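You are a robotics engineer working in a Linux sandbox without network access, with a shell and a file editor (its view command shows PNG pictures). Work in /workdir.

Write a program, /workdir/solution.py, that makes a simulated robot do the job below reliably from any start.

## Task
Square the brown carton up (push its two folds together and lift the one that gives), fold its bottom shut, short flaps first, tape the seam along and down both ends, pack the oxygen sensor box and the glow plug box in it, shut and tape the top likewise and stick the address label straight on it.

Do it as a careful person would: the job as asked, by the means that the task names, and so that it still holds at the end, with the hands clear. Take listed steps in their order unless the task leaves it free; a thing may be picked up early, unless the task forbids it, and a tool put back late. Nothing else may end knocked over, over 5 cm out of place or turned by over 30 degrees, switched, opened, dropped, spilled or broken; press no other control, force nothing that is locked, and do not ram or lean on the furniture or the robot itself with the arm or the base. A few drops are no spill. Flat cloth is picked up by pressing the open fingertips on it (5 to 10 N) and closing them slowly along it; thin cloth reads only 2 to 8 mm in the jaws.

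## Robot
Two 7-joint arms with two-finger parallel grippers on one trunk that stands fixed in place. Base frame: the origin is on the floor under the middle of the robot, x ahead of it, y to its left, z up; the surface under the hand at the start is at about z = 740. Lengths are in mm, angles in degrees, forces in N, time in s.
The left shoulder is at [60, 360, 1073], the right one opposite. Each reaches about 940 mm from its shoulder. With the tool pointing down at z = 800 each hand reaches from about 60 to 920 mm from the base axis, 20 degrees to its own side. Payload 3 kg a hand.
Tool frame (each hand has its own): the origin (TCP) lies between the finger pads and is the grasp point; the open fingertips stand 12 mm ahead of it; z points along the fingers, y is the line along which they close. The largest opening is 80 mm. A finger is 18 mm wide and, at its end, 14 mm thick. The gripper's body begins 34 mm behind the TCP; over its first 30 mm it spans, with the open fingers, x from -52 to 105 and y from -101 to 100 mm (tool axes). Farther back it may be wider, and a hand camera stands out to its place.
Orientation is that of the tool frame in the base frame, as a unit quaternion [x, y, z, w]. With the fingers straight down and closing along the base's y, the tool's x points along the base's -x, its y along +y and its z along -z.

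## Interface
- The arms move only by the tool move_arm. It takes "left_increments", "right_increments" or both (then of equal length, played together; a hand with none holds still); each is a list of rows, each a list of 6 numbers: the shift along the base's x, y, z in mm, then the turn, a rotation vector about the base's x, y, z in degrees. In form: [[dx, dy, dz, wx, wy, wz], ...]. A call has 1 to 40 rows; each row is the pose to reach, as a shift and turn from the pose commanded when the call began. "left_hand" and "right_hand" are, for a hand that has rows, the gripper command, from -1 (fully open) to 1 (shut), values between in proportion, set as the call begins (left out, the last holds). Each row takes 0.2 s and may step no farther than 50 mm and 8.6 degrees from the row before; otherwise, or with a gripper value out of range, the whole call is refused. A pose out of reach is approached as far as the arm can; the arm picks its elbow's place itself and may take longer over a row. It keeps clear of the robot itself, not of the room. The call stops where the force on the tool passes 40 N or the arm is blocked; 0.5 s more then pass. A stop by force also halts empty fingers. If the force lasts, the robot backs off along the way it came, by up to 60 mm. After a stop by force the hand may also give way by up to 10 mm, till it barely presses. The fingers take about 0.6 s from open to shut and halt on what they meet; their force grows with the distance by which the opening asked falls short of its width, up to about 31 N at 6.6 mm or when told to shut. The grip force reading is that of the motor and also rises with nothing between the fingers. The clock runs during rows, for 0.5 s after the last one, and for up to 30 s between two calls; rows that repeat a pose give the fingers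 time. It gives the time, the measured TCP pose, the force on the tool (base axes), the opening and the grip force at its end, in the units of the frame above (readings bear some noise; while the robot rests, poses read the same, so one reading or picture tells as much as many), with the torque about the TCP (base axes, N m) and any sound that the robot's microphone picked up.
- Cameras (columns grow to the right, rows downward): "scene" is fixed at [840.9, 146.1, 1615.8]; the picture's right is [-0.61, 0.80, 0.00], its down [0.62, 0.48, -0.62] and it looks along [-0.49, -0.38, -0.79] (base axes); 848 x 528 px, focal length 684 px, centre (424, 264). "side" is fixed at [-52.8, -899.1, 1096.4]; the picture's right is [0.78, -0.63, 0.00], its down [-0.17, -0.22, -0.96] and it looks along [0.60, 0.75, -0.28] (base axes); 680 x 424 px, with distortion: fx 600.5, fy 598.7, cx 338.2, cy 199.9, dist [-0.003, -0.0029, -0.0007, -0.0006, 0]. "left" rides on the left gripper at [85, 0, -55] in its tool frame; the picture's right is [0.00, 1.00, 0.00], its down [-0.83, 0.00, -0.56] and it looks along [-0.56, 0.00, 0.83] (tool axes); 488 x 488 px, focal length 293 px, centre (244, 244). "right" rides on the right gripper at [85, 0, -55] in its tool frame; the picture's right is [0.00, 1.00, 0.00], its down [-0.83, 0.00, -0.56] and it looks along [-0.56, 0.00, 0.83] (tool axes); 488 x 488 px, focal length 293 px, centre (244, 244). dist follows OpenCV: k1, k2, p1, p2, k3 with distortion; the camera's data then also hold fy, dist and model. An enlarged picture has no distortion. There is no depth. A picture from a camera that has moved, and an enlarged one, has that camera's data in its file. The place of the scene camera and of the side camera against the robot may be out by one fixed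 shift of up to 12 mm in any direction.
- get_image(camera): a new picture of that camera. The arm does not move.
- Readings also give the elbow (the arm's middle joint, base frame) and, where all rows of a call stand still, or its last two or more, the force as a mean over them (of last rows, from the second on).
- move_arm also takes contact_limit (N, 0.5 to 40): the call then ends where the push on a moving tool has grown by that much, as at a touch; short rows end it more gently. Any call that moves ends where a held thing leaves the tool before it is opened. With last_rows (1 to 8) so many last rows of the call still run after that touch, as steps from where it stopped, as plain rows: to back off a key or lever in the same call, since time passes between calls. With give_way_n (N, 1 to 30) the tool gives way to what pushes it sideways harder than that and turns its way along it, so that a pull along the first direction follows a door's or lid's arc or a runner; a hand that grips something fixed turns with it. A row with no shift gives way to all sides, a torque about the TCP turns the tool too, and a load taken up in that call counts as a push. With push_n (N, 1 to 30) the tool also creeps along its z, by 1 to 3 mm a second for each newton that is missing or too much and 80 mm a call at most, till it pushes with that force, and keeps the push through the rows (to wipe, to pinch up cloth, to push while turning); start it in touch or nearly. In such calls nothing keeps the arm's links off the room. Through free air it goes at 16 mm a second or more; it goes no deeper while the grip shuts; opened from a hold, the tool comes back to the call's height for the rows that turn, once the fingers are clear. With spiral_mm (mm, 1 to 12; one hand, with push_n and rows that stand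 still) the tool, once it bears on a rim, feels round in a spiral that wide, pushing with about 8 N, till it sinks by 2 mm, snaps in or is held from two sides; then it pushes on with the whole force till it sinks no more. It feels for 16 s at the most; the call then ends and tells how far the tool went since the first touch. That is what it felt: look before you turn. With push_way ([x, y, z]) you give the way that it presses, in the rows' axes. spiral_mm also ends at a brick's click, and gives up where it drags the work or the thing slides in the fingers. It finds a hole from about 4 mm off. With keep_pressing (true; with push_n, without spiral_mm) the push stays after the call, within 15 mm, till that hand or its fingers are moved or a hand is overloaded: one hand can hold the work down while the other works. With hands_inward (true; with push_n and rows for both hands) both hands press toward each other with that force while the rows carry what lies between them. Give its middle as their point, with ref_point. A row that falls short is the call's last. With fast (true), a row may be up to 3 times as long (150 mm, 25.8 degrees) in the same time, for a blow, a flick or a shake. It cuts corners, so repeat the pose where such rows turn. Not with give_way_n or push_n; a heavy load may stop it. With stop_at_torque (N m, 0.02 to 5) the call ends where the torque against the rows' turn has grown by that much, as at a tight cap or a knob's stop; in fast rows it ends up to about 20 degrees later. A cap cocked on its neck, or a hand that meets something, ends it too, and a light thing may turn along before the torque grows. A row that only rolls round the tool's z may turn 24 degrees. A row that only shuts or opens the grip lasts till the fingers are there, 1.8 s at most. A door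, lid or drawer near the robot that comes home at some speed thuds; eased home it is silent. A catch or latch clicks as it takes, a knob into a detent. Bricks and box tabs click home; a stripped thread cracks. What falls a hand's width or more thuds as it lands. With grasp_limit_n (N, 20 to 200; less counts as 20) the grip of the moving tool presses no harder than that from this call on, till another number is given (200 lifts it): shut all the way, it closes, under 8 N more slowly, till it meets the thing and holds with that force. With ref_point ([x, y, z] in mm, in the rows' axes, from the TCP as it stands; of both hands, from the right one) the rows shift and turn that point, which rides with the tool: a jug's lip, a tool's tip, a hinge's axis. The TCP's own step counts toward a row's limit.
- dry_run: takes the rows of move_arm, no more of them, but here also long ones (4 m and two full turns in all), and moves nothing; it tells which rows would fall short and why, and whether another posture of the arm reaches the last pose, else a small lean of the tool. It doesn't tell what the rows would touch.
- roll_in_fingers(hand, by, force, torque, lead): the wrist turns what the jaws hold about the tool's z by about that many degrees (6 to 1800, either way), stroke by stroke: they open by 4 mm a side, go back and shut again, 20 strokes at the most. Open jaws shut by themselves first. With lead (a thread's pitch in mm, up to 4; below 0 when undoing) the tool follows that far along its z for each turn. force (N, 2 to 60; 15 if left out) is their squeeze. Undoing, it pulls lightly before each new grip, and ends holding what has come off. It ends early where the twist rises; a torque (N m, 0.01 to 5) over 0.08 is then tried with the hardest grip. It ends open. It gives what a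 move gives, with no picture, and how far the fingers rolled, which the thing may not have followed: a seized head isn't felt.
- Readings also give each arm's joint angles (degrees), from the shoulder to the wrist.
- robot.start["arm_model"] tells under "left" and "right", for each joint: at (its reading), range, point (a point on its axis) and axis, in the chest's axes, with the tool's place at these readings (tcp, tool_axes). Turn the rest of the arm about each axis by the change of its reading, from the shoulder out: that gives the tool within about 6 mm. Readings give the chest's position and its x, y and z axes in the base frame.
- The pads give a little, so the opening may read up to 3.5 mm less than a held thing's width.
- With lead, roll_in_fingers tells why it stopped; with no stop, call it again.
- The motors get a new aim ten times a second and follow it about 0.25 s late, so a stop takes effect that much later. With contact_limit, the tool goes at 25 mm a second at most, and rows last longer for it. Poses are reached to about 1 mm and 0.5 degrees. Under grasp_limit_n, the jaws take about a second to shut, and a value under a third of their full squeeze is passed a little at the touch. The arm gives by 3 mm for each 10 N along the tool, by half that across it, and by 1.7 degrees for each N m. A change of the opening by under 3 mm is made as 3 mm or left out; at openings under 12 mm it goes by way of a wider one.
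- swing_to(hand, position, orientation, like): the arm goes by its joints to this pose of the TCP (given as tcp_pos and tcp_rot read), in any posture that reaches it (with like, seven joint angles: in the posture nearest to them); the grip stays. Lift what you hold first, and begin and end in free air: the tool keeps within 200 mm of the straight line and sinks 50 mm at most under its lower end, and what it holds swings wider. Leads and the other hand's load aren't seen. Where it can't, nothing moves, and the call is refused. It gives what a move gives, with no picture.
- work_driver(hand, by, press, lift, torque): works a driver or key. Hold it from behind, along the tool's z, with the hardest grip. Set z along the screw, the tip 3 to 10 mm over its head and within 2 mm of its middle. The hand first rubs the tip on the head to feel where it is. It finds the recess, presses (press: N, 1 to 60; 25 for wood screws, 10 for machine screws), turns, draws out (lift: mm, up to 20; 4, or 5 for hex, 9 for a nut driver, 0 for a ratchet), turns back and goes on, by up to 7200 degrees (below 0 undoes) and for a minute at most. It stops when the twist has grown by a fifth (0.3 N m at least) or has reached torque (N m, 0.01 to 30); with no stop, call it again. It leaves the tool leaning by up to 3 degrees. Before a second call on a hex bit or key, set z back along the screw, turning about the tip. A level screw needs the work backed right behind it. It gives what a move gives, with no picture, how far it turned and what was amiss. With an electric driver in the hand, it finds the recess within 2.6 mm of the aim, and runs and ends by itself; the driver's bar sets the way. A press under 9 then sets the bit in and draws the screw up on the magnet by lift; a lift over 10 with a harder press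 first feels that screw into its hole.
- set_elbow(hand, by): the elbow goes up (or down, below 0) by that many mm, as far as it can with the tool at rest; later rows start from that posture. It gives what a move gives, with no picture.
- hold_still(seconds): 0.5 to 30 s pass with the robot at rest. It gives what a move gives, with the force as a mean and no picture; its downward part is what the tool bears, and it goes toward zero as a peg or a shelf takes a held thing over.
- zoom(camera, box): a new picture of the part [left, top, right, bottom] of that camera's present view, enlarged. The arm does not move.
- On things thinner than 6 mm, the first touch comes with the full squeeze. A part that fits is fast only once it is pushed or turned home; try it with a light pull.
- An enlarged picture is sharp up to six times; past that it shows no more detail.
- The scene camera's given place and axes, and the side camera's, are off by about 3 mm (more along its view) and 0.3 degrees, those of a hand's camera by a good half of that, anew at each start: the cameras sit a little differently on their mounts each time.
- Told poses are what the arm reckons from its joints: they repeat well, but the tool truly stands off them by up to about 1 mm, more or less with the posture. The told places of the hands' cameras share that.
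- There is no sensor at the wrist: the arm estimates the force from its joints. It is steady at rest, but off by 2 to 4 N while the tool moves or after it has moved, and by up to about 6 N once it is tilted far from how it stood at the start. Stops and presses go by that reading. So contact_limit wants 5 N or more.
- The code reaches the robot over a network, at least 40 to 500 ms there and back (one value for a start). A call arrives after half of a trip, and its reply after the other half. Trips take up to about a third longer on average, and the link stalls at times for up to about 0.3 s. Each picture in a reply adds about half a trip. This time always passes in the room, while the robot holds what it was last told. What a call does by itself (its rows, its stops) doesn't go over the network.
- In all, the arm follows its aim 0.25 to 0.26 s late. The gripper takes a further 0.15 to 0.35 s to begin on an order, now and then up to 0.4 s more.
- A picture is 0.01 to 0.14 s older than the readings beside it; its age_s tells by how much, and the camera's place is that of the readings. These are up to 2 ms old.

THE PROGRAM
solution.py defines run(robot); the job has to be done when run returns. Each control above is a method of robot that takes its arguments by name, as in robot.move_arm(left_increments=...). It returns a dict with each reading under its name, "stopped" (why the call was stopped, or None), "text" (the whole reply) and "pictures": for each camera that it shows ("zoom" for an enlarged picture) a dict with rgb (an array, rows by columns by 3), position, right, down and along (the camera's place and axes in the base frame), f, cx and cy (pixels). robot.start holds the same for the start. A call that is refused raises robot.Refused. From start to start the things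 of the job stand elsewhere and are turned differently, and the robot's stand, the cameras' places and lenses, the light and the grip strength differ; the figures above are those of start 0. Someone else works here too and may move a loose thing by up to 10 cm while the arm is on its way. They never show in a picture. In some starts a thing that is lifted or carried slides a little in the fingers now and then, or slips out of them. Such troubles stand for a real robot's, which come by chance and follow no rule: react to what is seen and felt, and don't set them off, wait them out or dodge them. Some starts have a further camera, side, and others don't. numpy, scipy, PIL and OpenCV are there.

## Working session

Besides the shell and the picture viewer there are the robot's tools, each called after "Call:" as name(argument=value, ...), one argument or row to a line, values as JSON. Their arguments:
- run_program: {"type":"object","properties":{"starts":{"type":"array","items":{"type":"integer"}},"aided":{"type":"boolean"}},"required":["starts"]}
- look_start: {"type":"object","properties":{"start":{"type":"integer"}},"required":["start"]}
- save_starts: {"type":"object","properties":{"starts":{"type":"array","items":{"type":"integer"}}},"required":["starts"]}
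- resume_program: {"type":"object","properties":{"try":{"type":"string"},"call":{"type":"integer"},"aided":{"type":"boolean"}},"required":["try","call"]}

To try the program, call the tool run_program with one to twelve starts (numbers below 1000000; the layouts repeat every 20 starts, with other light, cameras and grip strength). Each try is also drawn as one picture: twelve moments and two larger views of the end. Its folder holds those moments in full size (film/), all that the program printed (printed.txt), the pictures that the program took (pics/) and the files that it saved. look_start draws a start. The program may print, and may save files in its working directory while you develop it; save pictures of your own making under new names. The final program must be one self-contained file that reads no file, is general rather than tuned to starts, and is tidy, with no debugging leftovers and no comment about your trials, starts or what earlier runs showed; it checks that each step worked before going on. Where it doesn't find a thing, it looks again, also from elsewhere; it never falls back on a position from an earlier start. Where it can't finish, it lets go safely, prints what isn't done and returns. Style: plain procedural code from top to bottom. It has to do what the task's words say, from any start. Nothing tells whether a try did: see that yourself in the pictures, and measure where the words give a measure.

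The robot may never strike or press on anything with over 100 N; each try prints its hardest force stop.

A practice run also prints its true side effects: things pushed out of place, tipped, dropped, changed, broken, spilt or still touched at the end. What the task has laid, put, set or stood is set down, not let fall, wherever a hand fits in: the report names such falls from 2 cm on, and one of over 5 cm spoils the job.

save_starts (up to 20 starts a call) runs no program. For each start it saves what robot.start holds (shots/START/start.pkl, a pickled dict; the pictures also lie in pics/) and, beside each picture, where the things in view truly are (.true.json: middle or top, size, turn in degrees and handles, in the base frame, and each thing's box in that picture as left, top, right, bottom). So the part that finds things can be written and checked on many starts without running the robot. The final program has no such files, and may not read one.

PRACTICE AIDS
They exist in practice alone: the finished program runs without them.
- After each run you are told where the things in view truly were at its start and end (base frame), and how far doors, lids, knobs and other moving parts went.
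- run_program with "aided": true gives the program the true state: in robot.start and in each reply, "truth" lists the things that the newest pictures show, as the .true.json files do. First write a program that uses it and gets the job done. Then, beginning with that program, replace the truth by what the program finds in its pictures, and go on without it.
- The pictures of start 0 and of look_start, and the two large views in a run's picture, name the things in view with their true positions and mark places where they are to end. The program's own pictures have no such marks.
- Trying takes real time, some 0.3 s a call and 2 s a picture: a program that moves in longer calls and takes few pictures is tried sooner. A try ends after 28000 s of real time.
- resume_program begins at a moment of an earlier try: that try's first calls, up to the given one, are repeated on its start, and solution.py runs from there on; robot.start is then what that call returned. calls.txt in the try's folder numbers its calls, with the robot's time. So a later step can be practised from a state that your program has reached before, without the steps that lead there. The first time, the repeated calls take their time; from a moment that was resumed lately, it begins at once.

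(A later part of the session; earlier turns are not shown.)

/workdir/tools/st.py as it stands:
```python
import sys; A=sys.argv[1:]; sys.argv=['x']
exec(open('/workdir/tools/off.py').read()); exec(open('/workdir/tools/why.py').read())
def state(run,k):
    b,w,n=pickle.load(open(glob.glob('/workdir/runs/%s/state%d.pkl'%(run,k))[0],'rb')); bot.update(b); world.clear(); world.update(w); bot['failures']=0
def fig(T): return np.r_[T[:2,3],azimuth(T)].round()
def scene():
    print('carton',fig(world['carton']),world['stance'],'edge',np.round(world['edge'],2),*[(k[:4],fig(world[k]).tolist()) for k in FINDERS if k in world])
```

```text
truly, parts that move: brown carton back top flap turns from 90 (shut) to 0 (open) degrees: 0 at the start, -12.3 to 90.6 on the way, 90.6 at the end; brown carton back wall turns from 90 (shut) to 0 (open) degrees: 178 at the start, 45 to 178 on the way, 90 at the end; brown carton right top flap turns from 90 (shut) to 0 (open) degrees: -0 at the start, -0 to 172 on the way, 96.3 at the end; brown carton right wall turns from 90 (shut) to 0 (open) degrees: 2 at the start, 2 to 135 on the way, 90 at the end; brown carton back bottom flap turns from 90 (shut) to 0 (open) degrees: 0 at the start, -11.8 to 90.7 on the way, 90.2 at the end; brown carton right bottom flap turns from 90 (shut) to 0 (open) degrees: -0 at the start, -0 to 172 on the way, 92.2 at the end; brown carton front top flap turns from 90 (shut) to 0 (open) degrees: 0 at the start, -12.3 to 90.7 on the way, 90.6 at the end; brown carton left top flap turns from 90 (shut) to 0 (open) degrees: 0 at the start, 0 to 172 on the way, 96.5 at the end
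the label lies 1 degrees off straight
the carton is packed, taped and labelled

start 111: the program ran to its end; ended at 2263 s after 893 calls; force stops 0; side effects: none; picture: runs/141_start111/film.png
truly, at the start (base frame, mm): brown carton middle [528.0, -78.0, 742.0], turned -74.0 degrees; oxygen sensor box middle [412.0, 158.0, 760.0], turned -156.0 degrees; brown carton inside top [485.0, -90.0, 828.0], turned -74.0 degrees; glow plug box middle [393.0, 301.0, 757.0], turned -35.0 degrees; address label middle [589.0, 176.0, 815.0], turned -69.0 degrees; brown carton back wall middle [573.0, -242.0, 752.0], turned to 178.0 degrees (shut 90.0, open 0.0); brown carton back top flap middle [664.0, -217.0, 752.0], turned to 0.0 degrees (shut 90.0, open 0.0); brown carton back bottom flap middle [483.0, -267.0, 752.0], turned to 0.0 degrees (shut 90.0, open 0.0); brown carton right bottom flap middle [496.0, -300.0, 745.0], turned to -0.0 degrees (shut 90.0, open 0.0); brown carton left wall middle [518.0, -45.0, 749.0], turned to 2.0 degrees (shut 90.0, open 0.0); label feeder middle [613.0, 185.0, 777.0], turned -69.0 degrees; brown carton front top flap middle [618.0, -53.0, 742.0], turned to 0.0 degrees (shut 90.0, open 0.0); brown carton front bottom flap middle [437.0, -104.0, 742.0], turned to 0.0 degrees (shut 90.0, open 0.0); brown carton left top flap middle [605.0, -20.0, 749.0], turned to 0.0 degrees (shut 90.0, open 0.0); brown carton left bottom flap middle [431.0, -69.0, 749.0], turned to 0.0 degrees (shut 90.0, open 0.0); red tape gun middle [564.0, -483.0, 769.0], turned 25.0 degrees
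truly, at the end (base frame, mm): brown carton middle [506.0, -64.0, 792.0], turned 38.0 degrees; oxygen sensor box middle [566.0, -137.0, 764.0], turned 128.0 degrees; brown carton inside top [559.0, -132.0, 748.0], turned 38.0 degrees; glow plug box middle [565.0, -136.0, 801.0], turned -51.0 degrees; address label middle [589.0, 176.0, 815.0], turned -69.0 degrees
truly, parts that move: brown carton back wall turns from 90 (shut) to 0 (open) degrees: 178 at the start, 45 to 178 on the way, 90.7 at the end; brown carton back top flap turns from 90 (shut) to 0 (open) degrees: 0 at the start, -12.5 to 90.7 on the way, 90.6 at the end; brown carton back bottom flap turns from 90 (shut) to 0 (open) degrees: 0 at the start, -12.1 to 90.6 on the way, 90.2 at the end; brown carton right bottom flap turns from 90 (shut) to 0 (open) degrees: -0 at the start, -0 to 172 on the way, 93.3 at the end; brown carton left wall turns from 90 (shut) to 0 (open) degrees: 2 at the start, 2 to 135 on the way, 89.3 at the end; brown carton front top flap turns from 90 (shut) to 0 (open) degrees: 0 at the start, -11.9 to 90.6 on the way, 90.6 at the end; brown carton front bottom flap turns from 90 (shut) to 0 (open) degrees: 0 at the start, -13.3 to 90.7 on the way, 90.2 at the end; brown carton left top flap turns from 90 (shut) to 0 (open) degrees: 0 at the start, 0 to 172 on the way, 97.7 at the end
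trouble: could not get over the feeder
trouble: could not get over the feeder
trouble: could not get over the feeder
trouble: could not get over the feeder
trouble: could not get over the feeder
trouble: could not get over the feeder
trouble: could not get over the feeder
could not take the label: could not get over the feeder
not done: take the label, stick the label on, smooth the label

start 112: the program ran to its end; ended at 1450 s after 533 calls; force stops 0; side effects: none; picture: runs/141_start112/film.png
truly, at the start (base frame, mm): brown carton middle [376.0, -256.0, 742.0], turned -83.0 degrees; oxygen sensor box middle [313.0, -8.0, 760.0], turned -40.0 degrees; brown carton inside top [332.0, -262.0, 828.0], turned -83.0 degrees; glow plug box middle [445.0, 140.0, 757.0], turned -141.0 degrees; address label middle [548.0, -33.0, 815.0], turned -73.0 degrees; label feeder middle [573.0, -26.0, 777.0], turned -73.0 degrees; brown carton right top flap middle [490.0, -449.0, 745.0], turned to -0.0 degrees (shut 90.0, open 0.0); brown carton back top flap middle [489.0, -414.0, 752.0], turned to 0.0 degrees (shut 90.0, open 0.0); brown carton back wall middle [396.0, -425.0, 752.0], turned to 178.0 degrees (shut 90.0, open 0.0); brown carton right wall middle [400.0, -460.0, 745.0], turned to 2.0 degrees (shut 90.0, open 0.0); red tape gun middle [470.0, -649.0, 769.0], turned 4.0 degrees; brown carton left top flap middle [461.0, -211.0, 749.0], turned to 0.0 degrees (shut 90.0, open 0.0); brown carton right bottom flap middle [311.0, -470.0, 745.0], turned to -0.0 degrees (shut 90.0, open 0.0); brown carton back bottom flap middle [303.0, -436.0, 752.0], turned to 0.0 degrees (shut 90.0, open 0.0); brown carton left wall middle [372.0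, -221.0, 749.0], turned to 2.0 degrees (shut 90.0, open 0.0); brown carton front top flap middle [469.0, -245.0, 742.0], turned to 0.0 degrees (shut 90.0, open 0.0)
truly, at the end (base frame, mm): brown carton middle [443.0, -212.0, 792.0], turned 39.0 degrees; oxygen sensor box middle [503.0, -285.0, 764.0], turned -51.0 degrees; brown carton inside top [497.0, -279.0, 748.0], turned 39.0 degrees; glow plug box middle [496.0, -274.0, 801.0], turned 129.0 degrees; address label middle [522.0, -313.0, 845.0], turned -51.0 degrees; brown carton back top flap middle [526.0, -313.0, 843.0], turned to 90.6 degrees (shut 90.0, open 0.0); brown carton left top flap middle [436.0, -329.0, 834.0], turned to 96.8 degrees (shut 90.0, open 0.0); brown carton left wall middle [403.0, -356.0, 792.0], turned to 89.6 degrees (shut 90.0, open 0.0)
truly, parts that move: brown carton right top flap turns from 90 (shut) to 0 (open) degrees: -0 at the start, -0 to 172 on the way, 96.5 at the end; brown carton back top flap turns from 90 (shut) to 0 (open) degrees: 0 at the start, -12.3 to 90.7 on the way, 90.6 at the end; brown carton back wall turns from 90 (shut) to 0 (open) degrees: 178 at the start, 45 to 178 on the way, 90.4 at the end; brown carton right wall turns from 90 (shut) to 0 (open) degrees: 2 at the start, 2 to 135 on the way, 89.6 at the end; brown carton left top flap turns from 90 (shut) to 0 (open) degrees: 0 at the start, 0 to 172 on the way, 96.8 at the end; brown carton right bottom flap turns from 90 (shut) to 0 (open) degrees: -0 at the start, -0 to 172 on the way, 92.9 at the end; brown carton back bottom flap turns from 90 (shut) to 0 (open) degrees: 0 at the start, -11.9 to 90.7 on the way, 90.2 at the end; brown carton left wall turns from 90 (shut) to 0 (open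) degrees: 2 at the start, 2 to 135 on the way, 89.6 at the end
the label lies 1 degrees off straight
the carton is packed, taped and labelled
```

```bash
cd /workdir && cmp solution.py final_v20.py && echo same; python3 tools/strips.py /tmp/t.png '141_*'; ls runs/141_start111 runs/141_start111/pics | tail -40; tail -30 runs/141_start111/printed.txt
```

```text
same
869_right.json
869_right.png
871_right.json
871_right.png
877_right.json
877_right.png
883_right.json
883_right.png
885_right.json
885_right.png
891_right.json
891_right.png
900_left.json
900_left.png
901_right.json
901_right.png
905_left.json
905_left.png
906_right.json
906_right.png
912_right.json
912_right.png
914_right.json
914_right.png
921_right.json
921_right.png
926_left.json
926_left.png
927_right.json
927_right.png
931_left.json
931_left.png
932_right.json
932_right.png
938_right.json
938_right.png
940_right.json
940_right.png
946_right.json
946_right.png
trouble: could not get over the feeder
trouble: could not get over the feeder
trouble: could not get over the feeder
trouble: could not get over the feeder
trouble: could not get over the feeder
trouble: could not get over the feeder
trouble: could not get over the feeder
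could not take the label: could not get over the feeder
not done: take the label, stick the label on, smooth the label
```

```bash
cd /workdir && grep -n "def " src/4_vision.py src/5_steps.py | head -200; cat tools/pv.py | head -80
```

```text
src/4_vision.py:12:def project(view, points):
src/4_vision.py:18:def sight(view, pixels):
src/4_vision.py:23:def on_plane(view, pixels, z):
src/4_vision.py:28:def faces_camera(view, face):
src/4_vision.py:32:def outline(view, shape, pose, hiding=()):
src/4_vision.py:41:def unhidden(view, pixels):
src/4_vision.py:52:def balanced(view, rgb):
src/4_vision.py:72:def photo(hand):
src/4_vision.py:91:def votes(view, table=-1.0, rest=0.0, **colours):
src/4_vision.py:99:def fit(views, weights, shape_of, guesses, steps=(), inverted=(), hiding=(), tries=3):
src/4_vision.py:103:    def total(masks):
src/4_vision.py:106:    def cover(figures):
src/4_vision.py:111:    def climb(figures, scale):
src/4_vision.py:127:def figures_of(frame):
src/4_vision.py:131:def turned_like(figures, last):
src/4_vision.py:136:def colour_share(view, colour, shape, pose):
src/4_vision.py:142:def over_table(points):
src/4_vision.py:147:def blobs(view, colour, z, least):
src/4_vision.py:157:def patches(views, colour, z, least):
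src/4_vision.py:161:def block(pose, low, high):
src/4_vision.py:165:def lying_shape(angle):
src/4_vision.py:171:def standing_shape(height, angles, skew=0.0):
src/4_vision.py:183:def on_end_shape():
src/4_vision.py:187:def gun_shape(rest):
src/4_vision.py:195:def find_gun(views):
src/4_vision.py:220:def find_box(views, name):
src/4_vision.py:240:def label_shape():
src/4_vision.py:244:def find_feeder(views):
src/4_vision.py:262:def find_leaflet(views):
src/4_vision.py:277:def find_edge(views):
src/4_vision.py:294:def camera_pose(target, side, slant, distance, aim):
src/4_vision.py:301:def free_hands():
src/4_vision.py:308:def look(target, distance, again=0, slants=(20, 30), sides=OWN_SIDES, aim=19):
src/4_vision.py:315:    def lay_out(option):
src/4_vision.py:327:def overview(again=0):
src/4_vision.py:339:def note_things(names, views):
src/4_vision.py:346:def survey(*names):
src/4_vision.py:358:def look_round():
src/4_vision.py:365:def fit_carton(views, shape_of, guesses, steps):
src/4_vision.py:388:def find_carton(*stances):
src/4_vision.py:412:def note_carton(frame, stance, *figures):
src/4_vision.py:418:def carton_has_moved(view):
src/4_vision.py:425:def colours_at(view, frame, x, y, z):
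src/4_vision.py:430:def tape_contrast(view, frame, along):
src/4_vision.py:441:def is_taped(frame):
src/4_vision.py:451:def label_is_on(view, feeder):
src/4_vision.py:457:def find_label(views, frame):
src/5_steps.py:4:def rim_points(half, middle=(0, 0)):
src/5_steps.py:10:def best_place(azimuths, strokes, means, footprint, support, height=0.0, loads={}, errors=(0,)):
src/5_steps.py:19:    def best_of(places, seeds, errors):
src/5_steps.py:51:def taping_place(height, means, *further):
src/5_steps.py:57:def at_height(paths, height):
src/5_steps.py:61:def find_lying():
src/5_steps.py:65:def find_standing(height):
src/5_steps.py:70:def note_flaps(short, long):
src/5_steps.py:74:def approach(frame, paths, **how):
src/5_steps.py:81:def first_look():
src/5_steps.py:90:def slide(paths, end):
src/5_steps.py:103:def open_walls(frame, angle):
src/5_steps.py:129:def square_up():
src/5_steps.py:156:def roll_carton(paths):
src/5_steps.py:167:def stand_bottom_up():
src/5_steps.py:180:def carry(end, height, spread):
src/5_steps.py:184:    def lay_out(option):
src/5_steps.py:198:def spread_long_flaps(height, *further):
src/5_steps.py:206:def fold_short_flaps(height):
src/5_steps.py:226:def fold_long_flaps(height):
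src/5_steps.py:244:def come_over(name, plan):
src/5_steps.py:268:def pick_up(hand, name, load, pose, home):
src/5_steps.py:275:def release(hand, opening=80):
src/5_steps.py:280:def set_down(hand, pose):
src/5_steps.py:288:def put_back(hand):
src/5_steps.py:303:def over_gun(paths):
src/5_steps.py:311:def topple_gun():
src/5_steps.py:321:def lift_gun(grip, load):
src/5_steps.py:330:def gun_is_home():
src/5_steps.py:336:def gun_efforts(options, lay_out, **how):
src/5_steps.py:340:def open_spot():
src/5_steps.py:346:def drag_gun():
src/5_steps.py:350:    def remoteness(way):
src/5_steps.py:365:def fetch_gun(effort):
src/5_steps.py:370:    def fetching():
src/5_steps.py:386:def turn_gun_over():
src/5_steps.py:387:    def lay_out(goal):
src/5_steps.py:404:def take_gun():
src/5_steps.py:419:def bear_down(force):
src/5_steps.py:431:def lay_tape(frame):
src/5_steps.py:435:    def play(name, speed, **options):
src/5_steps.py:440:    def roll_on(name):
src/5_steps.py:468:def make_room_for_taping(frame, height):
src/5_steps.py:478:def tape(height):
src/5_steps.py:498:def turn_on_end():
src/5_steps.py:514:def set_upright():
src/5_steps.py:533:def open_top():
src/5_steps.py:538:def best_grip(name):
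src/5_steps.py:552:def plan_picking(name):
src/5_steps.py:561:def is_packed(name, frame, view):
src/5_steps.py:569:def way_in(hand, frame):
src/5_steps.py:574:def pack(name):
src/5_steps.py:601:def find_shut():
src/5_steps.py:605:def take_label():
src/5_steps.py:618:def place_for_label():
src/5_steps.py:627:def stick_label():
src/5_steps.py:642:def smooth_label():
src/5_steps.py:655:def let_go():
src/5_steps.py:674:def attempt(step):
src/5_steps.py:709:def begin(robot):
src/5_steps.py:717:def run(robot):
exec(open('/workdir/tools/st.py').read())
import json
def load_view(path):
    j=json.load(open(path[:-3]+'json')); hand=path.split('_')[-1][:-4]
    v={k:(np.array(x,float) if isinstance(x,list) else x) for k,x in j.items()}; v['rgb']=cv2.imread(path)[...,::-1]
    global call
    call=lambda *a,**k:{'pictures':{hand:v}}
    return photo(hand)
def hand_pics(run): return [p for p in sorted(glob.glob('/workdir/runs/%s/pics/*.png'%run)) if p.endswith(('left.png','right.png')) and not p.split('/')[-1].startswith('000')]
```

View /tmp/t.png

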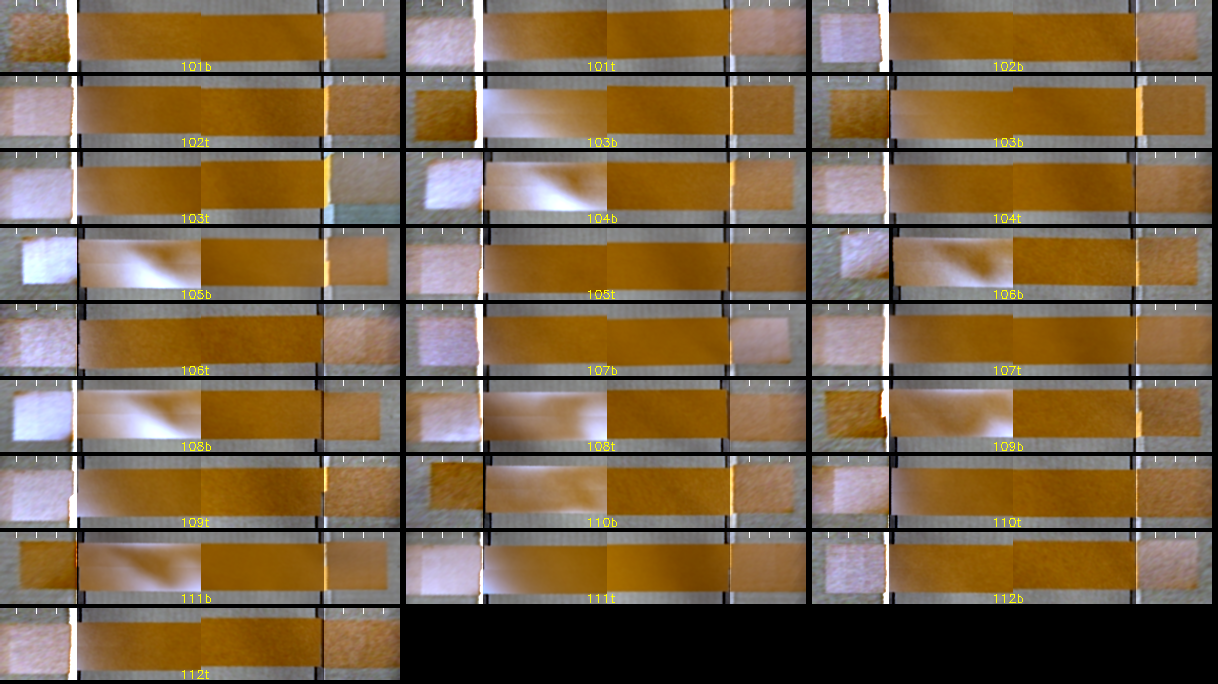

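```bash
cd /workdir && sed -n 244,268p src/5_steps.py; sed -n 601,730p src/5_steps.py; sed -n 1,160p src/4_vision.py; sed -n 240,276p src/4_vision.py
```

```text
def come_over(name, plan):
    """Bring the open hand over a thing, and lower while its camera shows the thing where it was; gives the stroke."""
    for _ in range(4):
        paths = plan()
        (hand, poses), = paths.items()
        take_up(world[name], paths, ignore=(name,))
        jaws([hand], 80)
        for row in range(2):
            expected = world[name]
            feel_way(expected, paths, slice(row, row + 1))
            found = FINDERS[name]([photo(hand)])
            if found is None or apart(found @ poses[2], expected @ poses[2]) > 20:
                break
            world[name] = blend(expected, found, 0.5) if row else found
        else:
            return paths
        stroke(expected, paths, slice(1), speed=120)
        if found is None:
            survey(name)
        else:
            world[name] = found
    raise Trouble('could not get over the ' + name)


def pick_up(hand, name, load, pose, home):
def find_shut():
    return raised(find_carton('shut'), HALF[2])


def take_label():
    paths, feeder = come_over('feeder', peeling), world['feeder']
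    stroke(feeder, paths, slice(2, 3), opening=36)
    feel_way(feeder, paths, slice(3, 5), speed=20)
    stroke(feeder, paths, slice(5, 6), speed=12, opening=0)
    jaws(['right'], 0)
    stroke(feeder, paths, slice(6, None), speed=40)
    bot['right', 'busy'], bot['right', 'load'] = 'label', LABEL_LOAD
    if label_is_on(photo('right'), feeder):
        release('right')
        raise Trouble('the label is still on the feeder')


def place_for_label():
    find_shut()
    goal = best_place(np.arange(30, 76, 5), [labelling(), smoothing()], shut_press(0),
                      rim_points(HALF), rim_points((90, 50)), HALF[2])
    if apart(goal, world['carton']) > 1:
        slide(shut_press(HALF[2]), goal)
        find_shut()


def stick_label():
    if not bot['right', 'busy']:
        return
    frame, paths = find_shut() if bot['failures'] else raised(world['carton'], HALF[2]), labelling()
    approach(frame, paths, loads={'right': LABEL_LOAD})
    jaws(['left'], 20)
    stroke(frame, paths, slice(1, 2), speed=100)
    stroke(frame, paths, slice(2, 3), speed=25)
    bot['right', 'busy'] = None
    stroke(frame, paths, slice(3, 7), speed=20)
    release('right', 24)
    stroke(frame, paths, slice(7, 9), speed=15)
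    stroke(frame, paths, slice(9, None), speed=80)


def smooth_label():
    """Press the label down and see that it lies on the top."""
    frame, paths = find_shut() if bot['failures'] else raised(world['carton'], HALF[2]), smoothing()
    approach(frame, paths)
    stroke(frame, paths, slice(1, 2), speed=60, opening=26)
    stroke(frame, paths, slice(2, -1), speed=20)
    stroke(frame, paths, slice(-1, None), speed=100)
    label = find_label(look(apply(frame, LABEL_PLACE), 330, bot['failures'] % 3), frame)
    if label is None:
        raise Trouble('the label does not show on the carton')
    print('the label lies %.0f degrees off straight' % abs(azimuth(label)))


def let_go():
    """After a trouble: open the hands and draw them back and up; a box or gun that is still held is put back."""
    call('hold_still', seconds=1.5)
    for h in HANDS:
        bot[h] = measured(h)
        if bot[h, 'busy'] != 'label' and not (bot[h, 'busy'] and reading(h, 'opening') > 15):
            release(h)
    for h in HANDS:
        if bot[h][2, 3] < TABLE + 330:
            back = bot[h] @ shift(Z * (0 if bot[h, 'busy'] else -30))
            try:
                move({h: [back, raised(back, np.clip(TABLE + 330 - back[2, 3], 40, 200))]}, speed=80)
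            except Trouble as trouble:
                print('the %s hand drew back only in part: %s' % (h, trouble))
    for h in HANDS:
        if bot[h, 'busy'] not in (None, 'label'):
            put_back(h)


def attempt(step):
    """Every step begins by looking at how things stand, so one that fails is simply begun again."""
    for bot['failures'] in range(7):
        try:
            if bot['failures']:
                let_go()
                look_round()
            return step()
        except (Trouble, bot['robot'].Refused) as trouble:
            last = trouble
            print('trouble:', trouble)
    raise Trouble(last)


STEPS = [('find the things', first_look),
         ('square the carton', square_up),
         ('stand it bottom up', stand_bottom_up),
         ('open the bottom', lambda: spread_long_flaps(RIM)),
         ('fold the short bottom flaps', lambda: fold_short_flaps(RIM)),
         ('fold the long bottom flaps', lambda: fold_long_flaps(RIM)),
         ('tape the bottom', lambda: tape(RIM)),
         ('turn the carton on end', turn_on_end),
         ('set it upright', set_upright),
         ('open the top', open_top),
         ('pack the oxygen sensor box', lambda: pack('oxygen sensor box')),
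         ('pack the glow plug box', lambda: pack('glow plug box')),
         ('fold the short top flaps', lambda: fold_short_flaps(HALF[2])),
         ('fold the long top flaps', lambda: fold_long_flaps(HALF[2])),
         ('tape the top', lambda: tape(HALF[2])),
         ('turn the carton for the label', place_for_label),
         ('take the label', take_label),
         ('stick the label on', stick_label),
         ('smooth the label', smooth_label)]


def begin(robot):
    bot.update(robot=robot, reply=robot.start, failures=0)
    world.update(blocks={'trunk': [block(np.eye(4), (-400, -130, 0), (-60, 130, 1700))]}, packed={}, strips={})
    load_arms(robot.start)
    for h in HANDS:
        bot[h], bot[h, 'load'], bot[h, 'busy'] = measured(h), NO_LOAD, None


def run(robot):
    begin(robot)
    for done, (name, step) in enumerate(STEPS):
        try:
            attempt(step)
        except Trouble as trouble:
            print('could not %s: %s' % (name, trouble))
            print('not done: ' + ', '.join(name for name, step in STEPS[done:]))
            break
    else:
        print('the carton is packed, taped and labelled')
    try:
        let_go()
        park(*HANDS)


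# ------------------------------------------------------------------ seeing
# A shape is a list of convex pieces, each given by its corners. A thing is found by moving its shape
# until the outline covers the pixels of its colour.
BOXES = {'oxygen sensor box': ((130.0, 50.0, 40.0), 'blue'), 'glow plug box': ((110.0, 45.0, 35.0), 'orange')}
FEEDER_HALF = np.array([59.0, 60.0, FEEDER_HEIGHT / 2])
LEAFLET_HALF = np.array([96.5, 210.0, 132.5])
FINE = 2                              # masks are finer than pictures by this much


def project(view, points):
    d = points - view['position']
    scale = view['f'] / np.maximum(d @ view['along'], 20)
    return np.stack([view['cx'] + scale * (d @ view['right']), view['cy'] + scale * (d @ view['down'])], -1)


def sight(view, pixels):
    column, row = pixels[..., :1] - view['cx'], pixels[..., 1:] - view['cy']
    return view['along'] + (column * view['right'] + row * view['down']) / view['f']


def on_plane(view, pixels, z):
    rays = sight(view, pixels)
    return view['position'] + rays * (z - view['position'][2]) / np.minimum(rays[..., 2:], -0.05)


def faces_camera(view, face):
    return np.cross(face[1] - face[0], face[2] - face[1]) @ (view['position'] - face[0]) > 0


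def outline(view, shape, pose, hiding=()):
    mask = np.zeros(view['seen'].shape, np.uint8)
    for pieces, shown in ((shape, 1), ([face for face in hiding if faces_camera(view, apply(pose, face))], 0)):
        for piece in pieces:
            pixels = (project(view, apply(pose, piece)) * FINE - 0.5) * 16
            cv2.fillConvexPoly(mask, cv2.convexHull(pixels.clip(-2e5, 2e5).round().astype(np.int32)), shown, cv2.LINE_8, 4)
    return mask


def unhidden(view, pixels):
    """Where a hand's picture shows neither its own open fingers nor the other arm."""
    column, row = pixels[..., 0] - view['cx'], pixels[..., 1] - view['cy']
    middles, radii = arm_now(other(view['hand']))
    middles = middles - view['position']
    rays = sight(view, pixels[4::8, 4::8])
    ahead = np.maximum(rays @ middles.T / np.linalg.norm(rays, axis=2, keepdims=True), 0)
    hidden = ((middles ** 2).sum(axis=1) - ahead ** 2 < (radii + 10) ** 2).any(axis=2)
    return ((row < 64) | (np.abs(column) < 92) & (row < 215)) & (cv2.resize(hidden.astype(np.uint8), row.shape) == 0)


def balanced(view, rgb):
    """The picture's colours as shares of the bare table's, which evens out colour cast and shade."""
    x, y = view['ground'][..., 0], view['ground'][..., 1]
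    near, depth = (world['edge'][0] + 20, 420) if world.get('edge') else (450, 170)
    over = view['seen'] & (x > near) & (x < near + depth) & (y > -750) & (y < 250)
    tint = np.log(rgb / rgb[..., 1:2])
    if (view['hand'], 'cast') not in bot:
        sample = tint[over]
        blue = sample[:, 2] - sample[:, 0]
        bot[view['hand'], 'cast'] = np.median(sample[np.abs(blue - np.percentile(blue, 70)) < 0.05], axis=0)
    cast = bot[view['hand'], 'cast']
    bare = over & (np.abs(tint - cast).max(axis=2) < 0.07)
    green = rgb[..., 1]
    shade = usual = np.percentile(green[bare], 60) if bare.sum() > 2000 else 170.0
    for _ in range(3):
        weight = (bare & (green > 0.72 * shade) & (green < 1.15 * shade)).astype(np.float32)
        shade = (cv2.blur(weight * green, (241, 241)) + 0.01 * usual) / (cv2.blur(weight, (241, 241)) + 0.01)
    return (rgb / np.exp(cast) / shade[..., None]).astype(np.float32)


def photo(hand):
    """A picture of a hand's camera, with masks of its colours."""
    view = dict(call('get_image', camera=hand)['pictures'][hand], hand=hand)
    rgb = cv2.resize(cv2.GaussianBlur(view['rgb'].astype(np.float32), (0, 0), 0.7), None, fx=FINE, fy=FINE) + 1
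    pixels = (np.dstack(np.mgrid[:len(rgb), :len(rgb)][::-1]) + 0.5) / FINE
    view.update(seen=unhidden(view, pixels), ground=on_plane(view, pixels, TABLE))
    hue, strength, light = cv2.split(cv2.cvtColor(balanced(view, rgb), cv2.COLOR_RGB2HSV))
    hue = (hue + 180) % 360 - 180
    view.update(hue=hue, strength=strength, light=light, colours={
        'table': (strength < 0.12) & (light > 0.68),
        'brown': (hue > 24) & (hue < 50) & (strength > 0.22) & (light > 0.12),
        'orange': (hue > 7) & (hue < 26.5) & (strength > 0.18) & (light > 0.7),
        'red': (hue > -15) & (hue < 9) & (strength > 0.33) & (light > 0.25),
        'blue': (hue > -155) & (hue < -105) & (strength > 0.14) & (light > 0.4),
        'dark': (strength < 0.3) & (light < 0.7),
        'cream': (strength < 0.22) & ((hue > 10) & (hue < 70) & (strength > 0.045) & (light > 0.8) | (rgb.max(axis=2) > 250))})
    return view


def votes(view, table=-1.0, rest=0.0, **colours):
    """How much each pixel speaks for a thing: so much for each colour named, for the bare table and for the rest."""
    weight = np.where(view['colours']['table'], table, rest)
    for colour, value in colours.items():
        weight[view['colours'][colour]] = value
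    return cv2.GaussianBlur((weight * view['seen']).astype(np.float32), (0, 0), 1.5)


def fit(views, weights, shape_of, guesses, steps=(), inverted=(), hiding=(), tries=3):
    """The best (x, y, azimuth, further figures of the shape) near the guesses, and the share of its outline that agrees.

    Inverted are pieces of the shape that must not have its colour; hiding are outer faces of any colour that cover it."""
    def total(masks):
        return sum(cv2.mean(w, m)[0] * cv2.countNonZero(m) for w, m in zip(weights, masks))

    def cover(figures):
        pose, shape = place(*figures[:3]), shape_of(*figures[3:])
        masks = [outline(view, shape, pose, hiding) for view in views]
        return total(masks) - (2 * total([outline(view, inverted, pose) for view in views]) if inverted else 0), masks

    def climb(figures, scale):
        simplex = np.vstack([figures, figures + np.diag([16, 16, 8, *steps]) * scale])
        result = minimize(lambda f: -cover(f)[0], figures, method='Nelder-Mead',
                          options=dict(initial_simplex=simplex, xatol=abs(scale), fatol=np.inf, maxfev=100 * len(figures)))
        return result.fun, result.x
    starts = sorted(np.array(guesses, float), key=lambda g: -cover(g)[0])[:tries]
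    figures = min((climb(g, 2) for g in starts), key=lambda c: c[0])[1]
    for scale in (-1, 0.4, -0.15):
        figures = climb(figures, scale)[1]
    score, masks = cover(figures)
    area = sum(np.count_nonzero(m[v['seen']]) for v, m in zip(views, masks))
    spill = [w[(cv2.dilate(m, np.ones((25, 25))) > cv2.dilate(m, np.ones((7, 7)))) & v['seen']]
             for v, w, m in zip(views, weights, masks)]
    return figures, score / max(area, 1500) - max(0, np.mean(np.r_[np.concatenate(spill), -1] > 0.5) - 0.1)


def figures_of(frame):
    return (*frame[:2, 3], azimuth(frame))


def turned_like(figures, last):
    """The frame of a thing that looks the same after half a turn, the way round that is nearer to the last."""
    return place(*figures[:2], (figures[2] - azimuth(last) + 90) % 180 - 90 + azimuth(last))


def colour_share(view, colour, shape, pose):
    """How much of a shape's outline has a colour."""
    mask = (outline(view, shape, pose) > 0) & view['seen']
    return np.count_nonzero(view['colours'][colour][mask]) / max(np.count_nonzero(mask), 200)


def over_table(points):
    depth = points[..., 0] - world['edge'][0] - world['edge'][1] * points[..., 1]
    return (depth > 0) & (depth < 650) & (points[..., 1] > -950) & (points[..., 1] < 450)


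def blobs(view, colour, z, least):
    """The place at a height, and the hull in the picture, of each patch of a colour on the table that covers so many mm2."""
    mask = cv2.morphologyEx((view['colours'][colour] & view['seen']).astype(np.uint8), cv2.MORPH_CLOSE, np.ones((9, 9)))
    for contour in cv2.findContours(mask, cv2.RETR_EXTERNAL, cv2.CHAIN_APPROX_NONE)[0]:
        point = on_plane(view, contour[:, 0].mean(axis=0) / FINE, TABLE + z)
        area = cv2.contourArea(contour) * ((point - view['position']) @ view['along'] / view['f'] / FINE) ** 2
        if area > least and over_table(point):
            yield point, cv2.convexHull(contour)


def patches(views, colour, z, least):
    return [point for view in views for point, _ in blobs(view, colour, z, least)]


def label_shape():
    return [corners((-LABEL_LENGTH / 2, -LABEL_WIDTH / 2, 0), (LABEL_LENGTH / 2, LABEL_WIDTH / 2, 0))]


def find_feeder(views):
    """The dark feeder round its pale label, with x pointing away from the end where the label sticks out."""
    low, high = FEEDER_HALF * (-1, -1, 0), FEEDER_HALF * (1, 1, 2)
    label = label_shape()[0] + (LABEL_OFFSET, 0, FEEDER_HEIGHT)
    guesses = [(p[0] + x, p[1] + y, a) for p in patches(views, 'dark', 45, 4000)
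               for x, y, a in itertools.product((-25, 0, 25), (-25, 0, 25), range(0, 360, 30))]
    guesses += [figures_of(world['feeder'])] if 'feeder' in world else []
    if not guesses:
        return None
    weights = [votes(v, rest=-1, dark=1) for v in views]
    figures, quality = fit(views, weights, lambda: [corners(low, high), label], guesses, inverted=[label])
    if quality < 0.5:
        return None
    pose = place(*figures)
    world['blocks']['feeder'] = [block(pose, low, high), block(pose, label.min(axis=0) - Z * 5, label.max(axis=0))]
    return pose


def find_leaflet(views):
    """The leaflet leans away from the robot."""
    x, y, z = LEAFLET_HALF
    shape = [np.array([(-x, -y, 0), (-x, y, 0), (x, -y, 2 * z), (x, y, 2 * z)])]
    weights = [votes(v, rest=-0.3, brown=0, cream=1) for v in views]
    figures, quality = fit(views, weights, lambda: shape,
                           list(itertools.product(range(650, 1101, 75), range(-600, 101, 100), [0])))
    if quality < 0.25:
        return None
    pose = place(*figures)
    lean = pose @ shift(Z * z) @ turn(Y, np.degrees(np.arctan2(x, z)))
    world['blocks']['leaflet'] = [block(lean, (0, -y, -np.hypot(x, z)), (40, y, np.hypot(x, z)))]
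    return pose
```

```bash
cd /workdir && cat tools/strips.py; ls runs/141_start111/pics/*.png | tail -60 | tr '\n' ' '; python3 - <<'E'
import cv2,numpy as np
r='/workdir/runs/141_start111/pics/'
ims=[cv2.imread(r+n+'_right.png') for n in ['927','932','938','940','946']]
ims.append(cv2.imread(r+'931_left.png'))
cv2.imwrite('/tmp/a.png',np.vstack([np.hstack(ims[:3]),np.hstack(ims[3:])]))
E
```

```text
# strips.py out.png RUNGLOB : unrolled seam (end wall | top | end wall) of each tape check, 1 px/mm; works without the harness log
import json
exec(open('/workdir/tools/st.py').read())
tiles=[]
for d in sorted(glob.glob('/workdir/runs/'+A[1])):
    V=[]
    for j in sorted(glob.glob(d+'/pics/*t.json')):
        v={k:np.array(x) if isinstance(x,list) else x for k,x in json.load(open(j)).items()}; v['file']=j[:-4]+'png'
        v['target']=v['position']+330*(v['along']*cos(11)+v['down']*sin(11)); V.append(v)
    for a,b in zip(V,V[1:]):
        t=(a['target']+b['target'])/2
        if not(a['file'].endswith('left.png') and b['file'].endswith('right.png') and np.linalg.norm(a['target']-b['target'])<12 and np.linalg.norm(a['position']-b['position'])>450): continue
        h=RIM if t[2]>890 else HALF[2]
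        if abs(t[2]-TABLE-h-HALF[2])>5: continue
        for v in (a,b): v['rgb']=cv2.imread(v['file'])[...,::-1]
        s=np.degrees(np.arctan2(*(a['position']-t)[1::-1]))
        F=[place(*t[:2],(z+90)%180-90,h) for k in (10,22,34) for z in (s-k,s+k)]
        f=max(F,key=lambda f:np.sort(np.max([tape_contrast(v,f,np.arange(-110,111,5)) for v in (a,b)],axis=0))[:6].mean())
        y,s=np.meshgrid(np.arange(-36,36),np.arange(-200,200),indexing='ij'); x=s.clip(-HALF[0],HALF[0]); R=np.zeros((72,400,3))
        for v in (a,b):
            px=project(v,apply(f,np.stack([x,y,HALF[2]-abs(s-x)],-1))).astype(np.float32); r=cv2.GaussianBlur(cv2.remap(v['rgb'],px-0.5,None,cv2.INTER_LINEAR).astype(np.float32),(0,0),0.8)+1
            side=np.sign((v['position']-t)@f[:3,0])
            for m in (s*side>HALF[0],(s*side>=0)&(s*side<=HALF[0])): R[m]=(r[m]/np.median(r[m&(abs(y)>30)],axis=0)-1)*250+128
        T=np.pad(np.clip(R,0,255).astype(np.uint8)[...,::-1],((0,4),(0,6),(0,0))).copy()
        for k in (-1,1):
            for e in (20,40,60): T[:6,int(200+k*(HALF[0]+e))]=255
        cv2.putText(T,d.split('start')[-1]+('b' if h==RIM else 't'),(180,70),0,0.4,(0,255,255),1); tiles.append(T)
n=3; tiles+=[np.zeros_like(tiles[0])]*(-len(tiles)%n)
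cv2.imwrite(A[0],np.vstack([np.hstack(tiles[i:i+n]) for i in range(0,len(tiles),n)]))
runs/141_start111/pics/720_right.png runs/141_start111/pics/722_right.png runs/141_start111/pics/727_left.png runs/141_start111/pics/728_right.png runs/141_start111/pics/732_left.png runs/141_start111/pics/733_right.png runs/141_start111/pics/739_right.png runs/141_start111/pics/741_right.png runs/141_start111/pics/746_left.png runs/141_start111/pics/747_right.png runs/141_start111/pics/751_left.png runs/141_start111/pics/752_right.png runs/141_start111/pics/759_left.png runs/141_start111/pics/760_right.png runs/141_start111/pics/764_left.png runs/141_start111/pics/765_right.png runs/141_start111/pics/772_right.png runs/141_start111/pics/774_right.png runs/141_start111/pics/780_right.png runs/141_start111/pics/786_right.png runs/141_start111/pics/788_right.png runs/141_start111/pics/794_right.png runs/141_start111/pics/803_left.png runs/141_start111/pics/804_right.png runs/141_start111/pics/808_left.png runs/141_start111/pics/809_right.png runs/141_start111/pics/816_right.png runs/141_start111/pics/818_right.png runs/141_start111/pics/824_right.png runs/141_start111/pics/830_right.png runs/141_start111/pics/832_right.png runs/141_start111/pics/838_right.png runs/141_start111/pics/843_left.png runs/141_start111/pics/844_right.png runs/141_start111/pics/848_left.png runs/141_start111/pics/849_right.png runs/141_start111/pics/856_left.png runs/141_start111/pics/857_right.png runs/141_start111/pics/861_left.png runs/141_start111/pics/862_right.png runs/141_start111/pics/869_right.png runs/141_start111/pics/871_right.png runs/141_start111/pics/877_right.png runs/141_start111/pics/883_right.png runs/141_start111/pics/885_right.png runs/141_start111/pics/891_right.png runs/141_start111/pics/900_left.png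 runs/141_start111/pics/901_right.png runs/141_start111/pics/905_left.png runs/141_start111/pics/906_right.png runs/141_start111/pics/912_right.png runs/141_start111/pics/914_right.png runs/141_start111/pics/921_right.png runs/141_start111/pics/926_left.png runs/141_start111/pics/927_right.png runs/141_start111/pics/931_left.png runs/141_start111/pics/932_right.png runs/141_start111/pics/938_right.png runs/141_start111/pics/940_right.png runs/141_start111/pics/946_right.png 
```

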